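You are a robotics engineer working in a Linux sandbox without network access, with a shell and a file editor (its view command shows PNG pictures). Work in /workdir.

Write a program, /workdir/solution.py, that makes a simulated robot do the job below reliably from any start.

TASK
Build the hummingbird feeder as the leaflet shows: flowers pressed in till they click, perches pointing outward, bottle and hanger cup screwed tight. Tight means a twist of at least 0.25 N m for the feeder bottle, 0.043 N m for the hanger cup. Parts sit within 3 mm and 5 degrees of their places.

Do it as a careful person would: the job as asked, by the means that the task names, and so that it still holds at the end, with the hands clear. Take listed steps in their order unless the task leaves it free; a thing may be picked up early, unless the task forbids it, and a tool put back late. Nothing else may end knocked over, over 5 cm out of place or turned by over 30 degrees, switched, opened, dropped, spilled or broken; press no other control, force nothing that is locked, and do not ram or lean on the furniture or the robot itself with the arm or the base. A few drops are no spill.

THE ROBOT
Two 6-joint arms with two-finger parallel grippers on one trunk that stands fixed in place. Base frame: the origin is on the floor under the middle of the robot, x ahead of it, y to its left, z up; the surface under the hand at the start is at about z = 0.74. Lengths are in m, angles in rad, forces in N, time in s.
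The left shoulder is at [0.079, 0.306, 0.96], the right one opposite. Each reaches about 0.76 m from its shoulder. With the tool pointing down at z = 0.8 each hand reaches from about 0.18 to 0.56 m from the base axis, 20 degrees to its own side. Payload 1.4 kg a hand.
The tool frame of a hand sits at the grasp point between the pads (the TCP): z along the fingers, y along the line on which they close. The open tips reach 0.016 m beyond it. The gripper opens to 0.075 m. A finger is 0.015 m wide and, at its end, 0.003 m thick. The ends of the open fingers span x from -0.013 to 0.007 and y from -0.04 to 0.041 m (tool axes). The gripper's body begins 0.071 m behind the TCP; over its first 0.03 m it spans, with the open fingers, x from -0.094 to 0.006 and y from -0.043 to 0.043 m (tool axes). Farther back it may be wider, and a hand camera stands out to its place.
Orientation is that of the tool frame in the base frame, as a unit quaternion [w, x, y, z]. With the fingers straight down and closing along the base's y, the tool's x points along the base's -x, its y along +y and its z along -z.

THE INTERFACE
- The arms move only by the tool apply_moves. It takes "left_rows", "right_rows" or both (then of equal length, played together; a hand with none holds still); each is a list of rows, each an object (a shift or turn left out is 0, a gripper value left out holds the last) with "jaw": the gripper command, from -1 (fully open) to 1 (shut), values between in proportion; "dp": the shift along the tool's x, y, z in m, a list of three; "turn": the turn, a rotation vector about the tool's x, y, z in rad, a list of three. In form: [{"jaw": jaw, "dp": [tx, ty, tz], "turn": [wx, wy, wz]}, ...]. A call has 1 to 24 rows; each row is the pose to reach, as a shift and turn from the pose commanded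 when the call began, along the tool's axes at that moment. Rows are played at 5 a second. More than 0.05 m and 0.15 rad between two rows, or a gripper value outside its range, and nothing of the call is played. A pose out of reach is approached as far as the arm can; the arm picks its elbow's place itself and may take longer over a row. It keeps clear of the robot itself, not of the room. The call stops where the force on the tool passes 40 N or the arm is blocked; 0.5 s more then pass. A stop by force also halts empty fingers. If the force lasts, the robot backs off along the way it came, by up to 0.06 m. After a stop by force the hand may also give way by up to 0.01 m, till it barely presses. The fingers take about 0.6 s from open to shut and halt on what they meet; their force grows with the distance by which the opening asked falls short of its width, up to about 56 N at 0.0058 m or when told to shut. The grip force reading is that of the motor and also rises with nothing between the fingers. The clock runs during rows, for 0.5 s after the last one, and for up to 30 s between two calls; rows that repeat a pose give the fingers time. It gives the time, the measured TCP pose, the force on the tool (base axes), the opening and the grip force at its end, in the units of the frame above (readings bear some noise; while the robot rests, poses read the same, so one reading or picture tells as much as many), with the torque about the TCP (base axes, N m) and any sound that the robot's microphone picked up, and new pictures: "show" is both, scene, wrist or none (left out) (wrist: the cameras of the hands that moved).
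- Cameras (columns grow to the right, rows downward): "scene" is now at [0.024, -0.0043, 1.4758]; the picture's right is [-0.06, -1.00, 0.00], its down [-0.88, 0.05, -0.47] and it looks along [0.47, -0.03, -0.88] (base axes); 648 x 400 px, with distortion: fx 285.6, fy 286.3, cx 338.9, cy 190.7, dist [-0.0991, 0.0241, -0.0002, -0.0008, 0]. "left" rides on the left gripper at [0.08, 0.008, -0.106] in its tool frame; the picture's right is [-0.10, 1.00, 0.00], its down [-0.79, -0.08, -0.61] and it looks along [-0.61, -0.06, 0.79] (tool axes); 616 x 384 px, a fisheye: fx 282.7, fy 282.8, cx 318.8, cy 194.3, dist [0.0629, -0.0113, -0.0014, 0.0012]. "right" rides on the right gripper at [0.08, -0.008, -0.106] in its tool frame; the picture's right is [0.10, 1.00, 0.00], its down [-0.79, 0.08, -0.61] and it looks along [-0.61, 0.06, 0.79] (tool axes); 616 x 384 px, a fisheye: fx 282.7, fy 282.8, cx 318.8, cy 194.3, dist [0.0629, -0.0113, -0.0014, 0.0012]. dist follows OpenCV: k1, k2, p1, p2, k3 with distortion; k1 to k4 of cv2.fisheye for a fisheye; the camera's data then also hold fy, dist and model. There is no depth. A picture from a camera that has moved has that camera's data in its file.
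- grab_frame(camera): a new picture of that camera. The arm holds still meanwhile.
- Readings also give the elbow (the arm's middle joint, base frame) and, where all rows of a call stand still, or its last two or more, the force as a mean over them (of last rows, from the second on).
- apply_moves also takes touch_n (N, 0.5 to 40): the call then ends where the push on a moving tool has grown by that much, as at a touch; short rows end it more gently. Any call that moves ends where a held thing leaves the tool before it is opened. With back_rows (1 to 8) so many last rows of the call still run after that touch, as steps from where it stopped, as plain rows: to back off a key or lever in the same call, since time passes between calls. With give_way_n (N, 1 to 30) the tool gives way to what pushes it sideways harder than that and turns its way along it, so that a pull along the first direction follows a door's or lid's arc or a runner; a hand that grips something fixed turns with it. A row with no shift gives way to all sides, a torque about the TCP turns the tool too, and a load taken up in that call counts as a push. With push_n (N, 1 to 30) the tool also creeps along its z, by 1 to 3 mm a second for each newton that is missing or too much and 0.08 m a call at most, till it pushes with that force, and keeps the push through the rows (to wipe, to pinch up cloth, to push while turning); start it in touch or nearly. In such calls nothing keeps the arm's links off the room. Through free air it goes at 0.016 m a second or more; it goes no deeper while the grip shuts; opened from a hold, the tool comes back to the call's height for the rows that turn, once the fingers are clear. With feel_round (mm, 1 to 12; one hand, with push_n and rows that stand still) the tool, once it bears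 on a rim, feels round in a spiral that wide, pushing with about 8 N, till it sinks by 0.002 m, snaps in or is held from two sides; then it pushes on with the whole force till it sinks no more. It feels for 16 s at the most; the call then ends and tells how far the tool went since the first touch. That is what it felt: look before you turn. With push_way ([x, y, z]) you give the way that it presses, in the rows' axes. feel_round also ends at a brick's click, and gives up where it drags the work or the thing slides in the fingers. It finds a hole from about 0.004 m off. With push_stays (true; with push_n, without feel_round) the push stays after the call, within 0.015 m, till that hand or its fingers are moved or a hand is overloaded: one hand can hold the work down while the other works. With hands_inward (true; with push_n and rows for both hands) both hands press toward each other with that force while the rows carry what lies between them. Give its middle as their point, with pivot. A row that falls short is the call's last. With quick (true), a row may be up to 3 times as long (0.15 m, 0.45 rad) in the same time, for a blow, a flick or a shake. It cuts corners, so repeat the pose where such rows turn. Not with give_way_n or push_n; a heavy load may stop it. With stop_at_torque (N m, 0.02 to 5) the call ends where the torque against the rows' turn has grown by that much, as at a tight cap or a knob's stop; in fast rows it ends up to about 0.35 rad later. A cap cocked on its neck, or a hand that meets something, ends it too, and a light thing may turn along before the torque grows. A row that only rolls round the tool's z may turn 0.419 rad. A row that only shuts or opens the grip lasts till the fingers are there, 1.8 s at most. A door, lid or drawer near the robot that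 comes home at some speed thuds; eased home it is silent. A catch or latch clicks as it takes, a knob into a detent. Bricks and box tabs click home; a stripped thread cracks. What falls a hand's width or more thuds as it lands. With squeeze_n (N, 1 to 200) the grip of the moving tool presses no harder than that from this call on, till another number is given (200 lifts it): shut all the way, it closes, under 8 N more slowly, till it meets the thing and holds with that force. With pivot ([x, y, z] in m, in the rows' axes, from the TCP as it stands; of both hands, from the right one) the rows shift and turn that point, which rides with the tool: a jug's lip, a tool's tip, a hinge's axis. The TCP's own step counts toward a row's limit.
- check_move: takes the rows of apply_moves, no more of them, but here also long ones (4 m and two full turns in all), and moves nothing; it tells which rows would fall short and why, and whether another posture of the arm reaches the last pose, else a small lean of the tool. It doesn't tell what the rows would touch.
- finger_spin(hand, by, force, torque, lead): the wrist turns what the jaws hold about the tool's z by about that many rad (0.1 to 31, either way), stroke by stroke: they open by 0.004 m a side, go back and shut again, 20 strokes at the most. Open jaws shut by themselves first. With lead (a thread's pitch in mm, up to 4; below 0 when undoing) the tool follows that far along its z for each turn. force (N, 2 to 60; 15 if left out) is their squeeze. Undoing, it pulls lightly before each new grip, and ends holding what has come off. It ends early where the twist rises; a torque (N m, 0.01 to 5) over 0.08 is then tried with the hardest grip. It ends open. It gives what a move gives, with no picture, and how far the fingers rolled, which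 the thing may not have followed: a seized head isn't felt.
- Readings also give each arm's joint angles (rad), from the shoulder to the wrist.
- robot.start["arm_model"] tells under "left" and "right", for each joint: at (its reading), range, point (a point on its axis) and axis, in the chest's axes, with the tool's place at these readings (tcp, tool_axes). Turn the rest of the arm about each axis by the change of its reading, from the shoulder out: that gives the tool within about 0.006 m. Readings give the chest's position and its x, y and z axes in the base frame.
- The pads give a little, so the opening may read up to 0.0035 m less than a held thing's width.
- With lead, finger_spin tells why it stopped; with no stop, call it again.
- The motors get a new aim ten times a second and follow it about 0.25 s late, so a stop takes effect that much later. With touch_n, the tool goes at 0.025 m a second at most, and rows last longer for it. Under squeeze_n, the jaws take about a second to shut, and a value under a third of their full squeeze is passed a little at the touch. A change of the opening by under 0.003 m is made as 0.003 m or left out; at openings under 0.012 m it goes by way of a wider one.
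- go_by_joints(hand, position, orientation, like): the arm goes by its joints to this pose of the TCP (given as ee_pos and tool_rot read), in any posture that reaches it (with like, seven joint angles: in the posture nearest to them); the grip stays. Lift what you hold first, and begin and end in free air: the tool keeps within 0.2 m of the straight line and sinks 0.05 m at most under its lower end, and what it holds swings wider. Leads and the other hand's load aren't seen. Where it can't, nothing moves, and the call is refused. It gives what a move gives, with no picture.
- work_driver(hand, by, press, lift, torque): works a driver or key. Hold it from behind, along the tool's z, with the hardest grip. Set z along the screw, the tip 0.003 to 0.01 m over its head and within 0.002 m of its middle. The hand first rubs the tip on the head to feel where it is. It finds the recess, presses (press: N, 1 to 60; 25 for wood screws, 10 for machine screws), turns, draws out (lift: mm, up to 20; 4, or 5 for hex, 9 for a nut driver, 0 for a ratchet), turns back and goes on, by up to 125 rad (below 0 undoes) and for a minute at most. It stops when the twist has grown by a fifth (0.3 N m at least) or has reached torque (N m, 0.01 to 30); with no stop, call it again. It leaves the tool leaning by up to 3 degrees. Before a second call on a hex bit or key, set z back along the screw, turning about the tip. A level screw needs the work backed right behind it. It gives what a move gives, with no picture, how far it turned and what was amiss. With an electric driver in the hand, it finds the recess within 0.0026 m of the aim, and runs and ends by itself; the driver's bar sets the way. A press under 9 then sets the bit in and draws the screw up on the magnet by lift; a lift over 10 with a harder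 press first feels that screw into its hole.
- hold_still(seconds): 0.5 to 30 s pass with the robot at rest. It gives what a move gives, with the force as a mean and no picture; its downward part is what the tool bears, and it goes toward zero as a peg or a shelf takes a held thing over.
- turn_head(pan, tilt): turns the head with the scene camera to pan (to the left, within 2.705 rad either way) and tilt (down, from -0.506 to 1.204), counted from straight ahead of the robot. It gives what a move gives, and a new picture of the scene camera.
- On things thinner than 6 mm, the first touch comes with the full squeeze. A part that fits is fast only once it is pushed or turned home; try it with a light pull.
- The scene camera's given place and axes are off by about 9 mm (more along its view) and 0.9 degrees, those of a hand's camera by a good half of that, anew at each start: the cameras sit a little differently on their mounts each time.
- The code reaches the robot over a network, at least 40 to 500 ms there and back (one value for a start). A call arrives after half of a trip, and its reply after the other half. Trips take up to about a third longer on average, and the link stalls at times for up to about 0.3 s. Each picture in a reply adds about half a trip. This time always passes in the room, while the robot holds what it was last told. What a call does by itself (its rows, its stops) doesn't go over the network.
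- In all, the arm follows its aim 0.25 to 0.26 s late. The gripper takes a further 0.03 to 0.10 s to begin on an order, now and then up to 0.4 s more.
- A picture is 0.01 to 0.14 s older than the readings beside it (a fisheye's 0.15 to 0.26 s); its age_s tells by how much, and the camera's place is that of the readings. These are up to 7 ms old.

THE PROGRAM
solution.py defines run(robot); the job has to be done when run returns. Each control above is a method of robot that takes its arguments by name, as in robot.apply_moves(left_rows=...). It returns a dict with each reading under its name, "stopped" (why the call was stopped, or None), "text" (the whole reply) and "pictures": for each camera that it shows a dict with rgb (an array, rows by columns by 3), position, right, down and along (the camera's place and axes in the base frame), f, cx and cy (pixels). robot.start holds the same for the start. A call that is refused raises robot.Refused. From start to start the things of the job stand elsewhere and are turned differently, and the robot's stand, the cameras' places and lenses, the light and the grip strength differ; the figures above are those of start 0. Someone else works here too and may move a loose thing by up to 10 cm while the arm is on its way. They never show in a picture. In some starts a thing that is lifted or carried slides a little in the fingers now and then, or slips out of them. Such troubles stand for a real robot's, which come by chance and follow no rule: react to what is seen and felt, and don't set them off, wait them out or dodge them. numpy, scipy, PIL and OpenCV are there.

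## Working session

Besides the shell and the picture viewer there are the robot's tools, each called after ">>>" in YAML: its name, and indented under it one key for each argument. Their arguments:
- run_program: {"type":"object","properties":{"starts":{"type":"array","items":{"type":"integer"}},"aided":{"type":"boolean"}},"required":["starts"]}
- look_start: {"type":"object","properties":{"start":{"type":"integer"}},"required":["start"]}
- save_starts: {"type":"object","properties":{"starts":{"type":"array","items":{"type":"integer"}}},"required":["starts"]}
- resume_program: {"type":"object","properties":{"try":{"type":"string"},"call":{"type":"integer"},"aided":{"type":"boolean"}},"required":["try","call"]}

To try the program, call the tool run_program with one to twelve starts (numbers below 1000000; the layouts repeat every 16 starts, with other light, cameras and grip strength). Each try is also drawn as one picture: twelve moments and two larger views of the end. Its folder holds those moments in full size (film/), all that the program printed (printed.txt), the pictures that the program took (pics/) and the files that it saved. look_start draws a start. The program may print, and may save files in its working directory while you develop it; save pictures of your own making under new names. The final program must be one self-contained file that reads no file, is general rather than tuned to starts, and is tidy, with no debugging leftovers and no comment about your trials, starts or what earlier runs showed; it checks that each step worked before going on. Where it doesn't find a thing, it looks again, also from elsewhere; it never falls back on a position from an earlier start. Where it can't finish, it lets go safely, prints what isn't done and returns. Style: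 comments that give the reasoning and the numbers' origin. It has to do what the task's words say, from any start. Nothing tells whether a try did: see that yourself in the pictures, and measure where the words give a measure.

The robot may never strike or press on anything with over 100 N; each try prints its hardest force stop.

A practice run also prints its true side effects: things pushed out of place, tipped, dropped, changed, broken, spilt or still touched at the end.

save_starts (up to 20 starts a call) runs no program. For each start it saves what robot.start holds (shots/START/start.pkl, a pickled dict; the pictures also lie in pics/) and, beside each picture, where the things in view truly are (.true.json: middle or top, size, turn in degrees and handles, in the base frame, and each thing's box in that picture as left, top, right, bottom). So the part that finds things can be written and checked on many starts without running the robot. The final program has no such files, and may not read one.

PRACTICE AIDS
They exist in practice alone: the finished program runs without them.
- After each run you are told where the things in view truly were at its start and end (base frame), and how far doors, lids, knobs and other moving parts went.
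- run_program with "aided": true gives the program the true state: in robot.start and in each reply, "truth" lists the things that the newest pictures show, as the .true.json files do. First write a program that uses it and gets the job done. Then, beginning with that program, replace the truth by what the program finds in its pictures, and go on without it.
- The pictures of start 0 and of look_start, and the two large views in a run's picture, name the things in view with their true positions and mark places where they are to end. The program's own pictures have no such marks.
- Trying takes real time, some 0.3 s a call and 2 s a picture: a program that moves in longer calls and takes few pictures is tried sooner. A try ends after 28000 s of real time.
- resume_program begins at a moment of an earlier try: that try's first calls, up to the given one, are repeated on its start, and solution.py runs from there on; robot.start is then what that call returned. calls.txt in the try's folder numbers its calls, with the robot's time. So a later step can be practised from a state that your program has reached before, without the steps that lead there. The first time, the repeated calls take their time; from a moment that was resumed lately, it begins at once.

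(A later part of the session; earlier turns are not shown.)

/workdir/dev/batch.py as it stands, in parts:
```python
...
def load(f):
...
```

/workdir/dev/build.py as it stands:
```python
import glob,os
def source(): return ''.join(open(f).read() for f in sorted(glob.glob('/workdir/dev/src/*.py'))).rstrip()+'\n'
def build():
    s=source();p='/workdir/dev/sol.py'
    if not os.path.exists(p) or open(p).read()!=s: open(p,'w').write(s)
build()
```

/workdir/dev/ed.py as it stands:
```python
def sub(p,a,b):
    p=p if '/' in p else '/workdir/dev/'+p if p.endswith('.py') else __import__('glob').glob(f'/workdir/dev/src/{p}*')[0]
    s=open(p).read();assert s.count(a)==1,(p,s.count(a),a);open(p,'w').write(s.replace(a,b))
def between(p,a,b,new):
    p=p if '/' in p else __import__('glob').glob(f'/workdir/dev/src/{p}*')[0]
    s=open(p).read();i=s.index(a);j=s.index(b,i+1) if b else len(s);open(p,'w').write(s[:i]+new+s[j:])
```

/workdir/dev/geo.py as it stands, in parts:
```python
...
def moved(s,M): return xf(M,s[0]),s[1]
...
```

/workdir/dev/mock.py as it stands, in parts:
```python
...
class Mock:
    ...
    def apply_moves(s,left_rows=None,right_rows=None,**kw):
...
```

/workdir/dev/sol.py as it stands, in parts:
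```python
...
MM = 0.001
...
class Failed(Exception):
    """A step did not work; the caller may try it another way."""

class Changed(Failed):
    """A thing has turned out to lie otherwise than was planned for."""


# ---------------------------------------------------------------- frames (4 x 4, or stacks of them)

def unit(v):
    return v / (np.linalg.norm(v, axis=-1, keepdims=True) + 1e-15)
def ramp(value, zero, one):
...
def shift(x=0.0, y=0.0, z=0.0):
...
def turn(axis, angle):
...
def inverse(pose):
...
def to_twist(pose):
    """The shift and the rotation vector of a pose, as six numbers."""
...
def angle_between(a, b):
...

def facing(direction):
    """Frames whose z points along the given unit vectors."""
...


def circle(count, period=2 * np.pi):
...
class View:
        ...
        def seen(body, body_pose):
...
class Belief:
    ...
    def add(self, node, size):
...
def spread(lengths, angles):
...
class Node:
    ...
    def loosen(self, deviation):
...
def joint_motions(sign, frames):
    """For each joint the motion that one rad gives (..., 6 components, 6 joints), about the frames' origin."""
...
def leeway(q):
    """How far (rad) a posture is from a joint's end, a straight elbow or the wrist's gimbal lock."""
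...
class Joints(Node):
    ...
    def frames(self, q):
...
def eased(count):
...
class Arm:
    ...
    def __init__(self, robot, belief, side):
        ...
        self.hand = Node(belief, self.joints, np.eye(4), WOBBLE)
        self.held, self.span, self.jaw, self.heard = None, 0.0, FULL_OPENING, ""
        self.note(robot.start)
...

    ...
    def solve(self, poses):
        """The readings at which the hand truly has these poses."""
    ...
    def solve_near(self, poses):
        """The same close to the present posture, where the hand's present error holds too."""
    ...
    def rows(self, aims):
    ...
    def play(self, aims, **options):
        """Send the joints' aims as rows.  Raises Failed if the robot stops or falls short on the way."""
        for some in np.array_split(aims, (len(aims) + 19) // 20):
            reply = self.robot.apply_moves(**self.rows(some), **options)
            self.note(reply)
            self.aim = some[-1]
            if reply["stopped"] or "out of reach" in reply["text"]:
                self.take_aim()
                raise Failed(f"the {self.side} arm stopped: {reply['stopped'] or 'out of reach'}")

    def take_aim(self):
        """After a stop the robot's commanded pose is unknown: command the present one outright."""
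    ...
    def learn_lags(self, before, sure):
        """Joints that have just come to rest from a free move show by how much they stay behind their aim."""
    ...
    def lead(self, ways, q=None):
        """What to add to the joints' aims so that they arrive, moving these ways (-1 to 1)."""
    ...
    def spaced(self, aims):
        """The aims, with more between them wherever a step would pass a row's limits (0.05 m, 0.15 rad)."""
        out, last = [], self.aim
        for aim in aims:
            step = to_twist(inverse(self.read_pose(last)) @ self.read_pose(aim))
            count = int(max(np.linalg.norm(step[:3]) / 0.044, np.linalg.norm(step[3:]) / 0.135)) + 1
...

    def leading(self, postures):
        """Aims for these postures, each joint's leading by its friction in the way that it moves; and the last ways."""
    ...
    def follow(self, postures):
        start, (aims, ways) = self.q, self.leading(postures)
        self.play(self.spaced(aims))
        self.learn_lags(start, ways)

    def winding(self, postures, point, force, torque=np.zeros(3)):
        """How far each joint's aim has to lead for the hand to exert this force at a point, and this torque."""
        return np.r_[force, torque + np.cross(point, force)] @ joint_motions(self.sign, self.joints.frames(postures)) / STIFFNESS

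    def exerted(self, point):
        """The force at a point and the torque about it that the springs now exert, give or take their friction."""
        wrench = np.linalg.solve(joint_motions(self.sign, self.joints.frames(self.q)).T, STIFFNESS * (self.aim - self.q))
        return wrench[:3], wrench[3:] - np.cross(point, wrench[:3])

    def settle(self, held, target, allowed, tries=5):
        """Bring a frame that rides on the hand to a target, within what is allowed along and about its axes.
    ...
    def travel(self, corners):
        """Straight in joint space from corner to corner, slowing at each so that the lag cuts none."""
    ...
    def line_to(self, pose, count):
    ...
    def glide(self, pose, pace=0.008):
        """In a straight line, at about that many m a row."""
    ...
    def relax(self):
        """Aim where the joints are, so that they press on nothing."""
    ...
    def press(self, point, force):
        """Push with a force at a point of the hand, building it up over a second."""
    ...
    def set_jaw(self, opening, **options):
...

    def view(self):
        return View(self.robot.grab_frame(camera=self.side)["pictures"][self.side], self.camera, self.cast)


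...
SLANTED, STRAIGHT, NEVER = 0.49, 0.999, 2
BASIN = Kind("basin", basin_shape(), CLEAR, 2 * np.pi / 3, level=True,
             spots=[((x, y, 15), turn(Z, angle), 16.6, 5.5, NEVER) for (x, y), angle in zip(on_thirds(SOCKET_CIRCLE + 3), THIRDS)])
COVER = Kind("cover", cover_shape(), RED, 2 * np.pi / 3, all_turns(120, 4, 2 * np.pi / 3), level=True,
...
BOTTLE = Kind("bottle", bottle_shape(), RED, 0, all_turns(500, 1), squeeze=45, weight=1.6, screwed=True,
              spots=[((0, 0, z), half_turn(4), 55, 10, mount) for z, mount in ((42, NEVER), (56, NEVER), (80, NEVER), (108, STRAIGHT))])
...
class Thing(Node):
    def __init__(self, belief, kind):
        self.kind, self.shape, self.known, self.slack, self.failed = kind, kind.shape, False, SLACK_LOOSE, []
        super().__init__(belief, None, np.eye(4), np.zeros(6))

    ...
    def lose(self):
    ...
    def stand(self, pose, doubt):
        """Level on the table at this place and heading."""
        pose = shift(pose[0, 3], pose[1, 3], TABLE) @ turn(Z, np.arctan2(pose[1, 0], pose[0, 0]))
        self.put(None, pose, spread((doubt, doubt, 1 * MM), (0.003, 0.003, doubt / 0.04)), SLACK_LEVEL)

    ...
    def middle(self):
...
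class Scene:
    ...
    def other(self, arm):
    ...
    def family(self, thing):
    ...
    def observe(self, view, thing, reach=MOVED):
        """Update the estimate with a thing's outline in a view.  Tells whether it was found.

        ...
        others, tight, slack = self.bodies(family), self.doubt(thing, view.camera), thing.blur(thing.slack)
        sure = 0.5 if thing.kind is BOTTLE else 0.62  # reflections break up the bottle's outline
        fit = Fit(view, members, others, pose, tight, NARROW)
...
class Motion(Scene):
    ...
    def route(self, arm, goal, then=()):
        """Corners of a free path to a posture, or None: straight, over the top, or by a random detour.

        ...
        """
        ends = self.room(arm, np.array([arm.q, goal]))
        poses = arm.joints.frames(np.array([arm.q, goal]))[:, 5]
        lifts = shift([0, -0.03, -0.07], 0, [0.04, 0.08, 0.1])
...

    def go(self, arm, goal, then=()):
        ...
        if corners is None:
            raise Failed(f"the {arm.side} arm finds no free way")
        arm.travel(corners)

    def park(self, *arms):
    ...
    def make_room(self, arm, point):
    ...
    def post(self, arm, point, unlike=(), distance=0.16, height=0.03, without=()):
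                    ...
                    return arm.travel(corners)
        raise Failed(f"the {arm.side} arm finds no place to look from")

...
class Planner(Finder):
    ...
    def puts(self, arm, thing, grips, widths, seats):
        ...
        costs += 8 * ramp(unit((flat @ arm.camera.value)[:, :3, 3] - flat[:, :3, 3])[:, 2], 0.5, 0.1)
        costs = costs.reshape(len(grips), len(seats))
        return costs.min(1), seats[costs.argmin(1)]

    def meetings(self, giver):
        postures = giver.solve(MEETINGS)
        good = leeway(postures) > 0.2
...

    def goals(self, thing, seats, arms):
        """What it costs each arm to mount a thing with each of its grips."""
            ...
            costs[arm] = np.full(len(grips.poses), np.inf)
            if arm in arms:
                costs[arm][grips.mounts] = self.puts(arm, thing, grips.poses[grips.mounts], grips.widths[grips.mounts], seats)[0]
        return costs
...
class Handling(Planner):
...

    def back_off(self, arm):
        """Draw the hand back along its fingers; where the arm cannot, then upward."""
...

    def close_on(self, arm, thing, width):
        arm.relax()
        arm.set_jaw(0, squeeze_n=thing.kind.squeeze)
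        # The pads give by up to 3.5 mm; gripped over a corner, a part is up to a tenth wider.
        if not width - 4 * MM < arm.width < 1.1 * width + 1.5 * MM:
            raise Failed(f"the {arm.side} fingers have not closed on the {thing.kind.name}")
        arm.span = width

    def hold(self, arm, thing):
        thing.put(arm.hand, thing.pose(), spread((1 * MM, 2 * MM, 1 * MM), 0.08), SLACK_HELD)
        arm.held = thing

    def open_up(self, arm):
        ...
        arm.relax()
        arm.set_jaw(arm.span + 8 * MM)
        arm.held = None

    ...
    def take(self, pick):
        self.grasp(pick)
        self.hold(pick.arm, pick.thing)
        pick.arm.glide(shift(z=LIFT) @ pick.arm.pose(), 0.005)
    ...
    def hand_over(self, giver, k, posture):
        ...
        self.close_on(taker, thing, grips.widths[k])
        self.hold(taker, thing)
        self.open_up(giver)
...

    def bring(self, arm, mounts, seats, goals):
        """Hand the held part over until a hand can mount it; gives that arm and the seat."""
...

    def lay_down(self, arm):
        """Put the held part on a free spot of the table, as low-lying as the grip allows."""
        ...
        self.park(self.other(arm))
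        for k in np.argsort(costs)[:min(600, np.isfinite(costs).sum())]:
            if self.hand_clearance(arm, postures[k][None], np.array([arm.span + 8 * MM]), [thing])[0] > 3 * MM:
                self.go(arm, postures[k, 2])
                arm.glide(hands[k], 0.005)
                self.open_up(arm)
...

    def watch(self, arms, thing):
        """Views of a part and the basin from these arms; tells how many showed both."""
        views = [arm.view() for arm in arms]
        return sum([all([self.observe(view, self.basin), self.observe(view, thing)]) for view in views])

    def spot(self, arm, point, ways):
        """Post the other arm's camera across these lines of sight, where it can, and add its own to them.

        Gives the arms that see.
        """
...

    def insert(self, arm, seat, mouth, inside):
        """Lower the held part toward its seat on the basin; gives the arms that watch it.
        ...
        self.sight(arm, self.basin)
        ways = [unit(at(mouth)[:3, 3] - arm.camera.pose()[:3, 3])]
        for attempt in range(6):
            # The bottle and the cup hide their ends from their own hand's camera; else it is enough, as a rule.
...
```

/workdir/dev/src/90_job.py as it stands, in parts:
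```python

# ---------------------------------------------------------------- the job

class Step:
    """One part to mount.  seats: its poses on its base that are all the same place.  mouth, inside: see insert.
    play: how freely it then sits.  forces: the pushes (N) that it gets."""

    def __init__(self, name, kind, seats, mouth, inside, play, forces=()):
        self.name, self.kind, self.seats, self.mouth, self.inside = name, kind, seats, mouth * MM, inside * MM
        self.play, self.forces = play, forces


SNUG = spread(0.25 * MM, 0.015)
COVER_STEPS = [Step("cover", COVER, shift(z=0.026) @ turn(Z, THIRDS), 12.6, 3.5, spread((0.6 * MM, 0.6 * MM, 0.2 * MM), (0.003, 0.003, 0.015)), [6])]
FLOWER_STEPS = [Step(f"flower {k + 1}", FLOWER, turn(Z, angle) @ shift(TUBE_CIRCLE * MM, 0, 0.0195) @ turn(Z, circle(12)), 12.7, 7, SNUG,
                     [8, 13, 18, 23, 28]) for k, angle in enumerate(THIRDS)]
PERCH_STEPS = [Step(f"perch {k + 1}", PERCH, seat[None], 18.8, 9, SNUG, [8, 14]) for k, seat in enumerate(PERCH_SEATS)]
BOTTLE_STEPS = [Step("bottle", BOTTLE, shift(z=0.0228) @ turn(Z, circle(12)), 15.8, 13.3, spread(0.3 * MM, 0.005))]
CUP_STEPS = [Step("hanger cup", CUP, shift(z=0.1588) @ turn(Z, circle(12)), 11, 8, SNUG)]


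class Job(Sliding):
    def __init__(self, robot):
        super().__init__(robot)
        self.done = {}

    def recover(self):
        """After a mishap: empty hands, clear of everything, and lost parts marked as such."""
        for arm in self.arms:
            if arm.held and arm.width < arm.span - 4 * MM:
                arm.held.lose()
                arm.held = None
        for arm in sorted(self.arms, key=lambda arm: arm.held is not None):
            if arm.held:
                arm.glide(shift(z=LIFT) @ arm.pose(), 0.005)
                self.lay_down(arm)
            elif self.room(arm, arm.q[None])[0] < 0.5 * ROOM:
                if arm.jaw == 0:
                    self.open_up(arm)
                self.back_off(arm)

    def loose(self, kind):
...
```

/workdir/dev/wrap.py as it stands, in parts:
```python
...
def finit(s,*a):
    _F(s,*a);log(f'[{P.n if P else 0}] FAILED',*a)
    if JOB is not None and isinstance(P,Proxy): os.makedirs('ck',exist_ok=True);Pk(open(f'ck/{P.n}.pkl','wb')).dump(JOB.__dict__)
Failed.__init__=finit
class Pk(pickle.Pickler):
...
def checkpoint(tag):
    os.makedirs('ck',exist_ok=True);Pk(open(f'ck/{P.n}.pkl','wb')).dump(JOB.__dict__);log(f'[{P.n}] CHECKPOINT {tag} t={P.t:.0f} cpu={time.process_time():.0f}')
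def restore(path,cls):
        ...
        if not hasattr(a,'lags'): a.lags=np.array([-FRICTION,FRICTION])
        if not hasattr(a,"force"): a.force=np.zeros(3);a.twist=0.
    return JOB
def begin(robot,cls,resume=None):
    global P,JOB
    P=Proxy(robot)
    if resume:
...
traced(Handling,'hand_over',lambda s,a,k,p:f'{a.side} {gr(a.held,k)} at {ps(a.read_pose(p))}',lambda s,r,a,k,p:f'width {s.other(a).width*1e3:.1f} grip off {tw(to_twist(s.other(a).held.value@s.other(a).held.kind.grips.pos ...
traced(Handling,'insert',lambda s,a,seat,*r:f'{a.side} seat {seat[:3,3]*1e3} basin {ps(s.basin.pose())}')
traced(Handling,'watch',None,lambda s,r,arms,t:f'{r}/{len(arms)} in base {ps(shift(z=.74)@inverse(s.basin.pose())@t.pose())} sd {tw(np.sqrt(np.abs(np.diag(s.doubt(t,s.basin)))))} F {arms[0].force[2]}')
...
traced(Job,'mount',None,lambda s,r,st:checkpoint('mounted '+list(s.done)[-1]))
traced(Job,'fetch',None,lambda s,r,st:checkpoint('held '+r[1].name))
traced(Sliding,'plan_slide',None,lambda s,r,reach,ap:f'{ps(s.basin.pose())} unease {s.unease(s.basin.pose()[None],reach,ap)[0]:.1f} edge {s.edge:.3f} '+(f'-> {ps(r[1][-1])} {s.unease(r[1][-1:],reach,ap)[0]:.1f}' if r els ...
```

```bash
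cd /workdir/dev
cp -r src /workdir/tmp/src_ctx7_start
python3 - <<'EOF'
from ed import *
sub('10','''class Changed(Failed):
    """A thing has turned out to lie otherwise than was planned for."""
''','''class Changed(Failed):
    """A thing has turned out to lie otherwise than was planned for."""


class Blocked(Failed):
    """There is no free way for an arm, so it has not moved."""
''')
sub('10','''def facing(direction):''','''def heading(pose):
    return np.arctan2(pose[1, 0], pose[0, 0])


def facing(direction):''')
sub('55','turn(Z, np.arctan2(pose[1, 0], pose[0, 0]))','turn(Z, heading(pose))')
sub('55','''        self.kind, self.shape, self.known, self.slack, self.failed = kind, kind.shape, False, SLACK_LOOSE, []
''','''        self.kind, self.shape, self.known, self.slack = kind, kind.shape, False, SLACK_LOOSE
        self.failed, self.turned = [], 0.0  # the picks that did not work; how far it has been screwed down
''')
sub('70','''raise Failed(f"the {arm.side} arm finds no free way")''','''raise Blocked(f"the {arm.side} arm finds no free way")''')
sub('70','''raise Failed(f"the {arm.side} arm finds no place to look from")''','''raise Blocked(f"the {arm.side} arm finds no place to look from")''')
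sub('50','''        self.play(self.spaced(aims))
        self.learn_lags(start, ways)
''','''        self.play(self.spaced(aims))
        # Near itself the robot may cut a row a little short without a word; all later rows would be off by that.
        if (abs(self.aim - self.q - self.lead(0)) > FRICTION + 0.014).any():
            self.take_aim()
        else:
            self.learn_lags(start, ways)
''')
sub('50','''    def exerted(self, point):
        """The force at a point and the torque about it that the springs now exert, give or take their friction."""
        wrench = np.linalg.solve(joint_motions(self.sign, self.joints.frames(self.q)).T, STIFFNESS * (self.aim - self.q))
        return wrench[:3], wrench[3:] - np.cross(point, wrench[:3])

''','')
sub('50','''    def view(self):''','''    def gripping(self):
        """Whether the shut fingers have a thing of the expected width between them; the pads give by up to 3.5 mm."""
        return self.width > max(self.span - 4 * MM, 0.4 * self.span)

    def view(self):''')
sub('60','''sure = 0.5 if thing.kind is BOTTLE else 0.62''','''sure = 0.5 if self.bottle in family else 0.62''')
sub('80','''        costs = costs.reshape(len(grips), len(seats))
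''','''        costs = costs.reshape(len(grips), len(seats))
        if thing.kind.screwed:  # the seats run counterclockwise; the hand needs room to turn the other way
            blocked = np.isinf(costs)
            costs += 0.5 * blocked.sum(1, keepdims=True) + 2 * sum(np.roll(blocked, k, 1).astype(int) for k in (1, 2, 3))
''')
sub('85','''        # The pads give by up to 3.5 mm; gripped over a corner, a part is up to a tenth wider.
        if not width - 4 * MM < arm.width < 1.1 * width + 1.5 * MM:
            raise Failed(f"the {arm.side} fingers have not closed on the {thing.kind.name}")
        arm.span = width
''','''        arm.span = width
        if not arm.gripping() or arm.width > 1.1 * width + 1.5 * MM:  # over its corners a part is up to a tenth wider
            raise Failed(f"the {arm.side} fingers have not closed on the {thing.kind.name}")
''')
sub('85','''        arm.set_jaw(arm.span + 8 * MM)
''','''        arm.set_jaw(max(arm.span, arm.width) + 8 * MM)
''')
between('85','    def watch(self, arms, thing):','    def spot(','''    def watch(self, arms, thing):
        """Views of a part and the basin from these arms; tells how many showed both.

        Only the first, which is near, is trusted to find a small part afresh.
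        """
        views = [(arm.view(), MOVED if arm is arms[0] or thing.kind is BOTTLE else 0) for arm in arms]
        return sum([all([self.observe(view, self.basin), self.observe(view, thing, reach)]) for view, reach in views])

''')
between('85','    def insert(self, arm, seat, mouth, inside):',None,'''    def insert(self, arm, step, seat):
        """Lower the held part into the mouth of its seat on the basin; gives the arms that watch it."""
        thing, watchers, aside, mouth = arm.held, [arm], np.eye(4), step.mouth

        def at(height):
            return self.basin.pose() @ seat @ aside @ shift(z=height)

        def height_now():
            return (inverse(at(0)) @ thing.pose())[2, 3]

        self.make_room(arm, self.basin.middle())
        planned = at(0)
        above, pressed = arm.solve(at(np.array([mouth + 0.018, -0.015])) @ inverse(thing.value))
        self.go(arm, above, [pressed])
        self.sight(arm, self.basin)
        if np.linalg.norm(at(0)[:3, 3] - planned[:3, 3]) > 0.015 or angle_between(at(0), planned) > 0.25:
            raise Changed("the basin is not where it was")
        ways, arm.heard = [unit(at(mouth)[:3, 3] - arm.camera.pose()[:3, 3])], ""
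        for attempt in range(6):
            # The bottle and the cup hide their ends from their own hand's camera; else it is enough, as a rule.
            for _ in range(2 * thing.kind.screwed if attempt == 0 else attempt < 4):
                watchers = self.spot(arm, at(mouth + 0.01)[:3, 3], ways)
                self.watch(watchers, thing)
            if attempt > 1:  # the pictures must be off, so try round the place that they show
                aside = shift(*(2.2 if thing.kind is BOTTLE else 1.0) * MM * np.array([np.cos(2.4 * attempt), np.sin(2.4 * attempt)]))
            arm.glide(at(mouth + 0.005) @ inverse(thing.value), 0.005)
            if not self.watch(watchers, thing):
                continue
            arm.settle(thing.value, at(mouth + 0.003), FOR_FIT)
            self.watch(watchers, thing)
            for height in np.arange(mouth + 0.001, 0, -0.002):
                if height_now() > height - 0.0005:
                    arm.settle(thing.value, at(height), FOR_FIT, 3)
                if height_now() > height + 0.0035:
                    break
            self.watch(watchers, thing)
            if height_now() < step.inside or "snap" in arm.heard:
                return watchers
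            down = arm.pose()
            arm.glide(shift(z=mouth + 0.01 - height_now()) @ down, 0.005)
            if thing.kind.screwed and arm.load() > thing.kind.weight + 0.6 * BASIN.weight:  # the thread had caught after all
                arm.glide(down, 0.003)
                return watchers
        raise Failed(f"the {thing.kind.name} does not go into its seat")


''')
sub('50','''    def gripping(self):''','''    def load(self):
        """The weight (N) that the hand bears."""
        return -self.robot.hold_still(seconds=2)[self.side + "_force"][2]

    def gripping(self):''')
sub('55','''CLEAR, 2 * np.pi / 3, level=True,
             spots=''','''CLEAR, 2 * np.pi / 3, level=True, weight=2.0,
             spots=''')
open('src/88_screwing.py','w').write('''# ---------------------------------------------------------------- screwing

# Nothing but the table's friction holds the basin: it turns along at about 0.025 N m for each N that the hand
# pushes down.  So the push sets the twist, and no thread can be overdone.
RUNNING_PUSH = 7
SEATED = 0.1  # N m over the free-running twist: half of what that push allows, and four times the reading's noise
CHUNK, NUDGE = 22.5 * DEG, 9 * DEG  # the turns between two readings while the part runs down, and once it is seated


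class Screwing(Sliding):
    """The hand turns about the thread's true axis, which the robot's own spin would miss by some degrees."""

    def on_axis(self, headings, height):
        """Hand poses straight over the basin's middle, at a height over its foot."""
        basin = self.basin.pose()
        return basin @ shift(z=height) @ turn(Z, headings - heading(basin)) @ DOWN

    def height_of(self, arm):
        return (inverse(self.basin.pose()) @ arm.pose())[2, 3]

    def sweep(self, arm, height):
        """How far the hand can turn from where it is: clockwise, and back."""
        angles = np.arange(-48, 49) * 5 * DEG
        postures = arm.solve(self.on_axis(heading(arm.pose() @ DOWN) + angles, height))
        good = self.hand_clearance(arm, postures[:, None], np.full(len(angles), FULL_OPENING), self.family(self.basin)) > 5 * MM
        good[48] = True
        breaks = np.cumsum(~good)
        run = angles[good & (breaks == breaks[48])]
        return -run[0], run[-1]

    def swing(self, arm, angle, height):
        """The postures for a turn on the axis, clockwise, at up to 0.13 rad a row."""
        headings = heading(arm.pose() @ DOWN) - angle * eased(int(abs(angle) / 0.09) + 2)
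        return arm.solve_near(self.on_axis(headings, height))

    def turn_down(self, arm, angle, push):
        """Turn the gripped part while pushing it down; gives how far the hand has turned."""
        before, postures = arm.pose(), self.swing(arm, angle, self.height_of(arm))
        aims = arm.leading(postures)[0] + arm.winding(np.vstack([postures, postures[-1:]]), before[:3, 3], -push * Z)
        arm.play(arm.spaced(aims))
        return to_twist(inverse(before) @ arm.pose())[5]

    def regrip(self, arm, thing, step):
        """Open, turn back as far as the arm can, and shut again."""
        thread, width = step.thread, arm.span
        arm.relax()
        arm.set_jaw(width + 16 * MM)
        back = (self.sweep(arm, thread.grip)[1] + 1e-6) // thread.facet * thread.facet
        if back == 0:
            raise Failed(f"the {arm.side} arm has no room to turn the {thing.kind.name}")
        goal = heading(arm.pose() @ DOWN) + back
        arm.follow(self.swing(arm, -back, thread.grip))
        self.observe(arm.view(), self.basin)
        arm.settle(np.eye(4), self.on_axis(goal, thread.grip), FOR_GRIP)
        self.close_on(arm, thing, width)

    def screw(self, arm, thing, step):
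        """Run a part down its thread, which has caught as it was set on, and tighten it."""
        thread, twists, firm, room = step.thread, [0.03] * 5, 0, None
        self.park(self.other(arm))
        while thing.turned < (thread.turns + 1.5) * 2 * np.pi:
            # Past the thread's length the basin must be turning along unfelt, on a slick spot.
            push = thread.pushes[firm - 1] if firm else RUNNING_PUSH * (1 + ramp(thing.turned / (2 * np.pi) - thread.turns, 0.1, 0.4))
            if room is None:
                room = self.sweep(arm, self.height_of(arm))[0]
                arm.press(arm.pose()[:3, 3], -push * Z)
            if room < NUDGE:
                self.regrip(arm, thing, step)
                room = None
                continue
            angle = min(room, NUDGE if firm else CHUNK)
            if firm:
                arm.set_jaw(0, squeeze_n=thread.squeeze)
                arm.press(arm.pose()[:3, 3], -push * Z)
            turned, room = self.turn_down(arm, angle, push), room - angle
            if not arm.gripping():
                raise Failed(f"the {thing.kind.name} has slipped out of the fingers")
            rise = arm.twist - np.median(twists)
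            if firm and rise > thread.twist:
                return
            firm = firm + 1 if rise > SEATED else 0
            if firm > len(thread.pushes):
                break
            if not firm:
                twists.append(arm.twist)
                thing.turned += turned
                height = thread.pitch * max(thread.turns - thing.turned / (2 * np.pi), 0)
                pose = self.basin.pose() @ step.seats[0] @ shift(z=height) @ turn(Z, heading(thing.value) - turned)
                thing.put(self.basin, pose, step.play, SLACK_MOUNTED)
        raise Failed(f"the {thing.kind.name} does not get tight")


''')
open('src/90_job.py','w').write('''# ---------------------------------------------------------------- the job

# One part to mount.  seats: its poses on the basin that are all the same place.  mouth: the height over the seat at
# which the two first meet.  inside: a height that it only gets to in its hole.  play: how freely it then sits.
# pushes (N): they rise till it clicks, if it is to click.
Step = namedtuple("Step", "name kind seats mouth inside play pushes clicks thread", defaults=((), False, None))
# turns, pitch: from where it catches to its seat.  grip: the hand's height over the table.  facet: the turn between
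# equal grips.  twist (N m): what is asked, and twice the reading's noise.  pushes, squeeze (N): for tightening.
Thread = namedtuple("Thread", "turns pitch grip facet twist pushes squeeze")

SNUG = spread(0.25 * MM, 0.015)
COVER_STEPS = [Step("cover", COVER, shift(z=0.026) @ turn(Z, THIRDS), 0.0126, 0.0035,
                    spread((0.6 * MM, 0.6 * MM, 0.2 * MM), (0.003, 0.003, 0.015)), [6])]
FLOWER_STEPS = [Step(f"flower {k + 1}", FLOWER, turn(Z, angle) @ shift(TUBE_CIRCLE * MM, 0, 0.0195) @ turn(Z, circle(12)),
                     0.0127, 0.007, SNUG, [8, 13, 18, 23, 28, 35], True) for k, angle in enumerate(THIRDS)]
PERCH_STEPS = [Step(f"perch {k + 1}", PERCH, seat[None], 0.0188, 0.009, SNUG, [8, 14]) for k, seat in enumerate(PERCH_SEATS)]
BOTTLE_STEPS = [Step("bottle", BOTTLE, shift(z=0.0228) @ turn(Z, circle(12)), 0.0158, 0.0133, spread(0.3 * MM, 0.005),
                     thread=Thread(2.5, 4.3 * MM, 0.135, 45 * DEG, 0.25 + 0.07, [18, 21, 24, 27], 200))]
CUP_STEPS = [Step("hanger cup", CUP, shift(z=0.1588) @ turn(Z, circle(12)), 0.011, 0.008, SNUG,
                  thread=Thread(3, 1.5 * MM, 0.19, 5 * DEG, 0.043 + 0.07, [7, 9, 11], 20))]
# In the leaflet's order, each with how near to a shoulder the basin should stand, and whether it needs room round it.
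STAGES = [(COVER_STEPS, 0.48, False), (FLOWER_STEPS, 0.48, False), (PERCH_STEPS, 0.39, True), (BOTTLE_STEPS, 0.41, True), (CUP_STEPS, 0.41, True)]
STEPS = [step for steps, _, _ in STAGES for step in steps]


class Job(Screwing):
    def __init__(self, robot):
        super().__init__(robot)
        self.done = {}

    def loose(self, kind):
        return [thing for thing in self.things if thing.kind is kind and thing not in self.done.values()]

    def off_seat(self, thing, step):
        """How a part lies from the nearest of a step's seats: how far aside, how much higher, how much turned."""
        pose = inverse(self.basin.pose()) @ thing.pose()
        miss = inverse(step.seats[angle_between(step.seats, pose).argmin()]) @ pose
        any_turn = len(step.seats) > 3
        return np.linalg.norm(miss[:2, 3]), miss[2, 3], np.arccos(min(miss[2, 2], 1)) if any_turn else angle_between(miss, np.eye(4))

    def in_mouth(self, thing, step):
        aside, height, angle = self.off_seat(thing, step)
        return thing.known and thing.kind is step.kind and aside < 3.5 * MM and height < step.inside and angle < 12 * DEG

    def in_place(self, thing, step):
        aside, height, angle = self.off_seat(thing, step)
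        return np.hypot(aside, height) < 3 * MM and angle < 5 * DEG

    def anchor(self):
        """Mounted parts sit at their seats, but for their play: a cover that has shifted must not mislead."""
        for step in STEPS:
            thing = self.done.get(step.name)
            if thing:
                seat = step.seats[angle_between(step.seats, thing.value).argmin()]
                if len(step.seats) > 3:
                    seat = seat @ turn(Z, heading(inverse(seat) @ thing.value))
                thing.put(self.basin, self.basin.pose() @ seat, step.play, SLACK_MOUNTED)
        self.basin.loosen(spread(1 * MM, (0.002, 0.002, 0.02)))

    def leave_on_basin(self, arm, thing):
        """From now on a mishap must not lift the part: the basin would come along."""
        thing.put(self.basin, thing.pose(), spread(1.5 * MM, 0.04), SLACK_MOUNTED)
        arm.held = None

    def recover(self):
        """After a mishap: empty hands, clear of everything, and lost parts marked as such."""
        for arm in self.arms:
            if arm.held and not arm.gripping():
                arm.held.lose()
                arm.held = None
            elif arm.held and any(self.in_mouth(arm.held, step) for step in STEPS):
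                self.leave_on_basin(arm, arm.held)
        for arm in sorted(self.arms, key=lambda arm: arm.held is not None):
            if arm.held:
                if self.room(arm, arm.q[None])[0] < 0.5 * ROOM:
                    self.move_clear(arm, ((0, LIFT), (BACK / 2, LIFT / 2), (0, LIFT / 3)))
                self.lay_down(arm)
            else:
                if arm.jaw == 0:
                    self.open_up(arm)
                if self.room(arm, arm.q[None])[0] < 0.5 * ROOM:
                    self.back_off(arm)

    def fetch(self, steps):
        """Get a part for one of these steps into a hand; gives that arm."""
        things = self.loose(steps[0].kind)
        goals = self.goals(things[0], np.concatenate([step.seats for step in steps]))
        for attempt in range(5):
            pick = self.plan([thing for thing in things if thing.known], goals)
            if pick is None:
                break
            try:
                self.take(pick)
                return pick.arm
            except (Changed, Blocked):
                self.recover()
            except Failed:
                if pick.thing.parent is None:
                    pick.thing.lose()
                raise
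        raise Failed(f"there is no way to take and mount a {steps[0].kind.name}")

    def set_in(self, steps):
        """Get the fingers on a part that is in the mouth of a seat; gives the arm, the part, the step and who watches."""
        for thing, step in ((thing, step) for step in steps for thing in self.loose(step.kind)):
            if self.in_mouth(thing, step):  # left there by a mishap
                for pick in self.all_picks([thing]):
                    if thing.kind.grips.mounts[pick.index]:
                        self.grasp(pick)
                        return pick.arm, thing, step, [pick.arm]
                raise Failed(f"no hand gets at the {thing.kind.name} in its seat")
        thing = self.fetch(steps).held
        for attempt in range(3):
            arm, seat = self.bring(thing, np.concatenate([step.seats for step in steps]))
            step = min(steps, key=lambda step: np.linalg.norm(step.seats[0, :3, 3] - seat[:3, 3]))
            self.anchor()
            try:
                watchers, thing.turned = self.insert(arm, step, seat), 0.0
                return arm, thing, step, watchers
            except Changed:
                pass
        raise Failed("the basin does not stay in its place")

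    def press_home(self, arm, thing, step):
        """Gives whether the part has clicked, or needs no click."""
        for push in step.pushes:
            if step.clicks and "snap" in arm.heard:
                break
            if push > thing.kind.squeeze:  # the pads hold about as much as they squeeze
                arm.set_jaw(0, squeeze_n=50)
            arm.press(thing.middle(), -push * Z)
        return "snap" in arm.heard or not step.clicks

    def behold(self, thing, watchers):
        """Look at a part on the basin, from other sides if need be; tells whether it was seen."""
        ways = []
        while not self.watch(watchers, thing):
            if len(ways) == 3:
                return False
            watchers = [self.nearer(thing.middle())]
            self.post(watchers[0], thing.middle(), ways, without=[thing])
            ways.append(unit(thing.middle() - watchers[0].camera.pose()[:3, 3]))
        return True

    def mount(self, steps):
        arm, thing, step, watchers = self.set_in(steps)
        self.leave_on_basin(arm, thing)
        if step.thread:
            self.screw(arm, thing, step)
            watchers = [arm]
        else:
            self.press_home(arm, thing, step)
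        self.open_up(arm)
        self.back_off(arm)
        if not self.behold(thing, watchers):
            thing.lose()
            raise Failed(f"the {thing.kind.name} is not to be seen on the basin")
        if not self.in_place(thing, step):
            raise Failed(f"the {thing.kind.name} is not on its seat")
        self.done[step.name] = thing

    def work_through(self, steps, reach, apron):
        """These steps, in any order among themselves."""
        mishaps, ready = 0, False
        while True:
            left = [step for step in steps if step.name not in self.done]
            if not left:
                return
            try:
                if not ready:
                    self.recover()
                    self.search([thing for thing in self.things if mishaps == 0 and not self.done or thing.kind.colour != BOARD])
                    self.bring_near(reach, apron)
                    ready = True
                self.mount(left)
            except Failed as mishap:
                print(f"Trying again: {mishap}.")
                mishaps, ready = mishaps + 1, False
                if mishaps == 10:
                    raise

    def build(self):
        self.calibrate()
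        for stage in STAGES:
            self.work_through(*stage)
        self.park(*self.arms)


def run(robot):
    job = Job(robot)
    try:
        job.build()
    except (Failed, robot.Refused) as mishap:
        print(f"Giving up: {mishap}.")
    undone = [step.name for step in STEPS if step.name not in job.done]
    print("Not done: " + ", ".join(undone) + "." if undone else "The feeder is built.")
''')
between('85','    def back_off(self, arm):','    def close_on(','''    def move_clear(self, arm, ways):
        """The first that the arm can do of these moves (back along the fingers, upward)."""
        for back, up in ways:
            pose = shift(z=up) @ arm.pose() @ shift(z=-back)
            if leeway(arm.line_to(pose, 4)).min() > 0:
                return arm.glide(pose, 0.005)

    def back_off(self, arm):
        self.move_clear(arm, ((BACK, 0), (BACK / 2, LIFT / 2), (0, LIFT), (BACK / 3, 0)))

''')
between('85','    def bring(self, arm, mounts, seats, goals):','    def lay_down(','''    def bring(self, thing, seats):
        """Hand a held part over until a hand can mount it; gives that arm and the seat."""
        goals = self.goals(thing, seats)
        for _ in range(4):
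            arm = self.left if self.left.held is thing else self.right
            grip, cost, seat = inverse(thing.value), np.inf, None
            if thing.kind.grips.mounts[arm.grip]:
                (cost,), (seat,) = self.puts(arm, thing, grip[None], np.array([arm.span]), seats)
            for depth in (1, 2):
                other_cost, k, posture = self.onward(arm, thing, grip, arm.span, goals, depth)
                if np.isfinite(min(cost, other_cost)):
                    break
            else:
                break
            if cost < other_cost + 1:
                return arm, seat
            self.hand_over(arm, k, posture)
        raise Failed(f"no hand can mount the {thing.kind.name} as it is held")

''')
sub('85','''    def hold(self, arm, thing):
        thing.put(arm.hand, thing.pose(), spread((1 * MM, 2 * MM, 1 * MM), 0.08), SLACK_HELD)
        arm.held = thing
''','''    def hold(self, arm, thing, grip):
        thing.put(arm.hand, thing.pose(), spread((1 * MM, 2 * MM, 1 * MM), 0.08), SLACK_HELD)
        arm.held, arm.grip = thing, grip
''')
sub('85','self.hold(pick.arm, pick.thing)','self.hold(pick.arm, pick.thing, pick.index)')
sub('85','self.hold(taker, thing)','self.hold(taker, thing, k)')
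sub('50','''self.held, self.span, self.jaw, self.heard = None, 0.0, FULL_OPENING, ""''','''self.held, self.grip, self.span = None, None, 0.0  # the part in the hand, by which of its grips, how wide
        self.jaw, self.heard = FULL_OPENING, ""''')
sub('80','''    def goals(self, thing, seats, arms):''','''    def goals(self, thing, seats):''')
sub('80','''            if arm in arms:
                costs[arm][grips.mounts]''','''            costs[arm][grips.mounts]''')
EOF
grep -n "arm.heard\|\.heard" src/*.py
```

```text
src/50_arm.py:127:        self.jaw, self.heard = FULL_OPENING, ""
src/50_arm.py:163:        self.heard += reply.get("text", "")
src/85_handling.py:169:        ways, arm.heard = [unit(at(mouth)[:3, 3] - arm.camera.pose()[:3, 3])], ""
src/85_handling.py:188:            if height_now() < step.inside or "snap" in arm.heard:
src/90_job.py:127:            if step.clicks and "snap" in arm.heard:
src/90_job.py:132:        return "snap" in arm.heard or not step.clicks
```

```bash
cd /workdir/dev; python3 - <<'EOF'
from ed import *
sub('85','''        ways, arm.heard = [unit(at(mouth)[:3, 3] - arm.camera.pose()[:3, 3])], ""
''','''        ways = [unit(at(mouth)[:3, 3] - arm.camera.pose()[:3, 3])]
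''')
sub('88','width + 16 * MM','width + 20 * MM')
sub('50','''        out, last = [], self.aim
        for aim in aims:
            step = to_twist''','''        if not np.isfinite(aims).all():
            raise Failed(f"the {self.side} arm cannot reach that far")
        out, last = [], self.aim
        for aim in aims:
            step = to_twist''')
sub('50','''            reply = self.robot.apply_moves(**self.rows(some), **options)
''','''            try:
                reply = self.robot.apply_moves(**self.rows(some), **options)
            except self.robot.Refused as refusal:
                raise Failed(f"the robot refuses a move of the {self.side} arm: {refusal}")
''')
sub('70','''        ends = self.room(arm, np.array([arm.q, goal]))
''','''        if leeway(goal) < -0.02 or not np.isfinite(then).all():
            return None
        ends = self.room(arm, np.array([arm.q, goal]))
''')
sub('85','''        for k in np.argsort(costs)[:min(600, np.isfinite(costs).sum())]:
            if self.hand_clearance(arm, postures[k][None], np.array([arm.span + 8 * MM]), [thing])[0] > 3 * MM:
                self.go(arm, postures[k, 2])
''','''        clear = (k for k in np.argsort(costs)[:min(600, np.isfinite(costs).sum())]
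                 if self.hand_clearance(arm, postures[k][None], np.array([arm.span + 8 * MM]), [thing])[0] > 3 * MM)
        for k in islice(clear, 12):
            corners = self.route(arm, postures[k, 2])
            if corners:
                arm.travel(corners)
''')
sub('90','''        self.done = {}
''','''        self.done, self.doubted = {}, set()
''')
sub('90','''        for thing, step in ((thing, step) for step in steps''','''        self.left.heard = self.right.heard = ""
        for thing, step in ((thing, step) for step in steps''')
between('90','    def press_home(','    def behold(','''    def press_home(self, arm, thing, step):
        """Tells whether the part has clicked."""
        for push in step.pushes:
            if "snap" in arm.heard:
                break
            if push > thing.kind.squeeze:  # the pads hold about as much as they squeeze
                arm.set_jaw(0, squeeze_n=50)
            arm.press(thing.middle(), -push * Z)
        return "snap" in arm.heard

''')
between('90','    def mount(','    def work_through(','''    def mount(self, steps):
        arm, thing, step, watchers = self.set_in(steps)
        self.leave_on_basin(arm, thing)
        if step.thread:
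            fast, watchers = self.screw(arm, thing, step), [arm]
        else:
            fast = self.press_home(arm, thing, step)
        self.open_up(arm)
        self.back_off(arm)
        seen = self.behold(thing, watchers)
        if not fast:  # a click, or the twist at the thread's end, tells more than any picture
            if not seen:
                thing.lose()
            if not seen or not self.in_place(thing, step):
                raise Failed(f"the {thing.kind.name} is not on its seat")
            if step.clicks and step.name not in self.doubted:
                self.doubted.add(step.name)
                raise Failed(f"the {thing.kind.name} has not clicked")
        self.done[step.name] = thing

''')
between('90','    def build(self):',None,'''    def check_perches(self):
        """They alone sit loosely, so they may have come out since."""
        self.anchor()
        for step in PERCH_STEPS:
            thing = self.done[step.name]
            if not self.behold(thing, []):
                thing.lose()
            if not thing.known or not self.in_place(thing, step):
                del self.done[step.name]

    def build(self):
        self.calibrate()
        for stage in STAGES:
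            self.work_through(*stage)
        self.check_perches()
        self.work_through(*STAGES[2])

    def stand_clear(self):
        for _ in range(3):
            try:
                self.recover()
                return self.park(*self.arms)
            except Failed as mishap:
                print(f"Trying again: {mishap}.")


def run(robot):
    job = Job(robot)
    try:
        job.build()
    except Failed as mishap:
        print(f"Giving up: {mishap}.")
    job.stand_clear()
    undone = [step.name for step in STEPS if step.name not in job.done]
    print("Not done: " + ", ".join(undone) + "." if undone else "The feeder is built.")
''')
sub('88','''        """Run a part down its thread, which has caught as it was set on, and tighten it."""''',
'''        """Run a part down its thread, which has caught as it was set on, and tighten it.

        Tells whether that took about as many turns as the thread has.
        """''')
sub('88','''            if firm and rise > thread.twist:
                return
''','''            if firm and rise > thread.twist:
                thing.loosen(spread((0, 0, thread.pitch * thread.turns / 3), 0))
                return thing.turned > 0.75 * thread.turns * 2 * np.pi
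''')
sub('wrap.py','''        if not hasattr(a,"force"): a.force=np.zeros(3);a.twist=0.
''','''        if not hasattr(a,"force"): a.force=np.zeros(3);a.twist=0.
        if not hasattr(a,"grip"): a.grip=None
    if not hasattr(JOB,'doubted'): JOB.doubted=set()
    for t in JOB.things: t.turned=getattr(t,'turned',0.)
''')
sub('wrap.py','''lambda s,a,seat,*r:''','''lambda s,a,step,seat:''')
sub('wrap.py','''lambda s,r,st:checkpoint('held '+r[1].name))''','''lambda s,r,st:checkpoint('held '+nm(r.held)))''')
open('wrap.py','a').write('''
traced(Arm,'take_aim',lambda s:f'{s.side} lag {((s.aim-s.q-s.lead(0))*1e3).round(0)} F {s.force}')
traced(Arm,'load',None,lambda s,r:f'{r}')
traced(Screwing,'sweep',None,lambda s,r,a,h:f'{np.degrees(r)} at {h*1e3:.1f}')
traced(Screwing,'turn_down',None,lambda s,r,a,ang,push:f'{np.degrees(ang):.0f} -> {np.degrees(r):.1f} push {push:.0f} z {s.height_of(a)*1e3:.1f} F {a.force} Mz {a.twist} w {a.width*1e3:.1f}')
traced(Screwing,'screw',lambda s,a,t,st:(checkpoint('screw '+nm(t)),f'{a.side} basin {ps(s.basin.pose())}')[1],lambda s,r,a,t,st:f'{r} turned {np.degrees(t.turned):.0f}')
traced(Job,'work_through',lambda s,st,*a:(checkpoint('stage '+st[0].name),'')[1])
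traced(Planner,'plan',None,lambda s,r,*a:'' if r else 'NONE')
_ip=Job.in_place
def ip(s,t,st):
    a,h,g=s.off_seat(t,st);log(f'[{P.n}] in_place {st.name} aside {a*1e3:.1f} height {h*1e3:.1f} angle {np.degrees(g):.1f}');return _ip(s,t,st)
Job.in_place=ip
def full(robot,ck=None,first=None):
    t0=time.time();job=begin(robot,Job,ck)
    try:
        try:
            if first: first(job)
            if ck: job.calibrate=lambda:None
            job.build()
        except Failed as m: print('Giving up',m)
        job.__dict__.pop('calibrate',None)
        job.stand_clear()
    except Exception:
        log(traceback.format_exc());print('EXC')
    state();print('undone',[s.name for s in STEPS if s.name not in job.done],f'real {time.time()-t0:.0f} cpu {time.process_time():.0f}')
''')
sub('wrap.py','''Pk(open(f'ck/{P.n}.pkl','wb')).dump(JOB.__dict__);log(''','''dump();log(''')
sub('wrap.py','''Pk(open(f'ck/{P.n}.pkl','wb')).dump(JOB.__dict__)
Failed''','''dump()
def dump(): Pk(open(f'ck/{P.n}.pkl','wb')).dump({k:v for k,v in JOB.__dict__.items() if k not in('calibrate','choices')})
Failed''')
EOF
cat > lg.sh <<'EOF'
#!/bin/bash
# lg.sh RUN [level]: brief log
f=$(ls -d /workdir/runs/$1* | head -1)/log.txt
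if [ "$2" = v ]; then P="XXX"; elif [ "$2" = m ]; then P="settle . ok|obs . .* ok|<fetch|<mount|^   |<plan $|>work"
elif [ "$2" = s ]; then grep -E "FAILED|IDENT.*None|take_aim|NONE|<screw|in_place|REFUSED|apply_moves: [^h]|Error|CHECKPOINT mounted|plan_slide.*->|lay_down|<load" $f | cut -c1-${W:-150}; exit
else P="settle |obs . .* ok|<fetch|<mount|^   |<watch|<press|fingers [LR] sup|CHECKPOINT held|^  File|IDENT.*B\(|sup 0.00 n 0|<turn_down|<sweep|<plan $|>work"; fi
grep -v -E "$P" $f | cut -c1-${W:-175}
EOF
cd /workdir; cat > solution.py <<'EOF'
import sys; sys.path.insert(0,'/workdir/dev')
from wrap import *
def run(robot):
    def first(job):
        job.left.grip=int(np.flatnonzero(BOTTLE.grips.mounts)[0])
    full(robot,'/workdir/runs/024_start11/ck/871.pkl',first)
EOF
ls runs/024_start11/ck; cd tmp/m && OMP_NUM_THREADS=1 python3 -c "
import sys; sys.path.insert(0,'/workdir/dev')
from wrap import *
job=restore('/workdir/runs/024_start11/ck/871.pkl',Job)
print(job.done.keys(),job.left.held,job.off_seat(job.bottle,BOTTLE_STEPS[0]),np.degrees(job.sweep(job.left,.135)))
"
```

```text
809.pkl
828.pkl
871.pkl
Traceback (most recent call last):
  File "<string>", line 5, in <module>
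    print(job.done.keys(),job.left.held,job.off_seat(job.bottle,BOTTLE_STEPS[0]),np.degrees(job.sweep(job.left,.135)))
                                                                                            ~~~~~~~~~^^^^^^^^^^^^^^^
  File "/workdir/dev/wrap.py", line 133, in g
    if after: log(f'[{P.n}] <{name}',after(s,r,*a,**k))
                      ^^^
AttributeError: 'NoneType' object has no attribute 'n'
```

>>> resume_program:
  try: "024_start11"
  call: 871

```text
start 11: the program ran to its end; ended at 2325 s after 333 calls; force stops 0; side effects: none; picture: runs/034_start11/film.png
truly, at the start (base frame, m): feeder basin middle [0.425, 0.039, 0.76], turned -79.0 degrees; feeder cover middle [0.338, 0.229, 0.749], turned 70.0 degrees; feeder perch middle [0.464, -0.422, 0.747], turned -174.0 degrees; feeder perch middle [0.42, -0.168, 0.765], turned 72.0 degrees; feeder perch middle [0.231, -0.102, 0.747], turned 139.0 degrees; feeder flower middle [0.365, 0.338, 0.752], turned 27.0 degrees; feeder flower middle [0.307, 0.109, 0.752], turned 20.0 degrees; feeder flower middle [0.276, 0.053, 0.752], turned 66.0 degrees; feeder bottle middle [0.252, -0.2, 0.768], turned -107.0 degrees; hanger cup middle [0.296, -0.292, 0.763], turned -121.0 degrees; bottle rack middle [0.33, -0.16, 0.755], turned -90.0 degrees; perch board middle [0.454, -0.233, 0.755], turned -89.0 degrees; water filter leaflet middle [0.631, -0.19, 0.873], turned 90.0 degrees; flower board middle [0.46, 0.29, 0.752], turned -90.0 degrees; feeder leaflet middle [0.638, 0.257, 0.873], turned -90.0 degrees
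truly, at the end (base frame, m): feeder basin middle [0.376, 0.065, 0.76], turned -162.0 degrees; feeder cover middle [0.378, 0.056, 0.775], turned -42.0 degrees; feeder perch middle [0.324, -0.004, 0.761], turned -132.0 degrees; feeder perch middle [0.458, 0.04, 0.761], turned -12.0 degrees; feeder perch middle [0.353, 0.134, 0.761], turned 108.0 degrees; feeder flower middle [0.418, 0.048, 0.772], turned 78.0 degrees; feeder flower middle [0.366, 0.095, 0.772], turned -42.0 degrees; feeder flower middle [0.352, 0.027, 0.772], turned 169.0 degrees; feeder bottle middle [0.378, 0.057, 0.837], turned -142.0 degrees; hanger cup middle [0.378, 0.057, 0.929], turned -43.0 degrees; new diaphragm middle [0.36, -0.63, 0.749], turned -90.0 degrees; bottle rack middle [0.33, -0.16, 0.755], turned -90.0 degrees; flower board middle [0.46, 0.29, 0.752], turned -90.0 degrees; feeder leaflet middle [0.638, 0.257, 0.873], turned -90.0 degrees; perch board middle [0.454, -0.233, 0.755], turned -89.0 degrees; water filter leaflet middle [0.631, -0.19, 0.873], turned 90.0 degrees
EXC
undone [] real 1069 cpu 31
```

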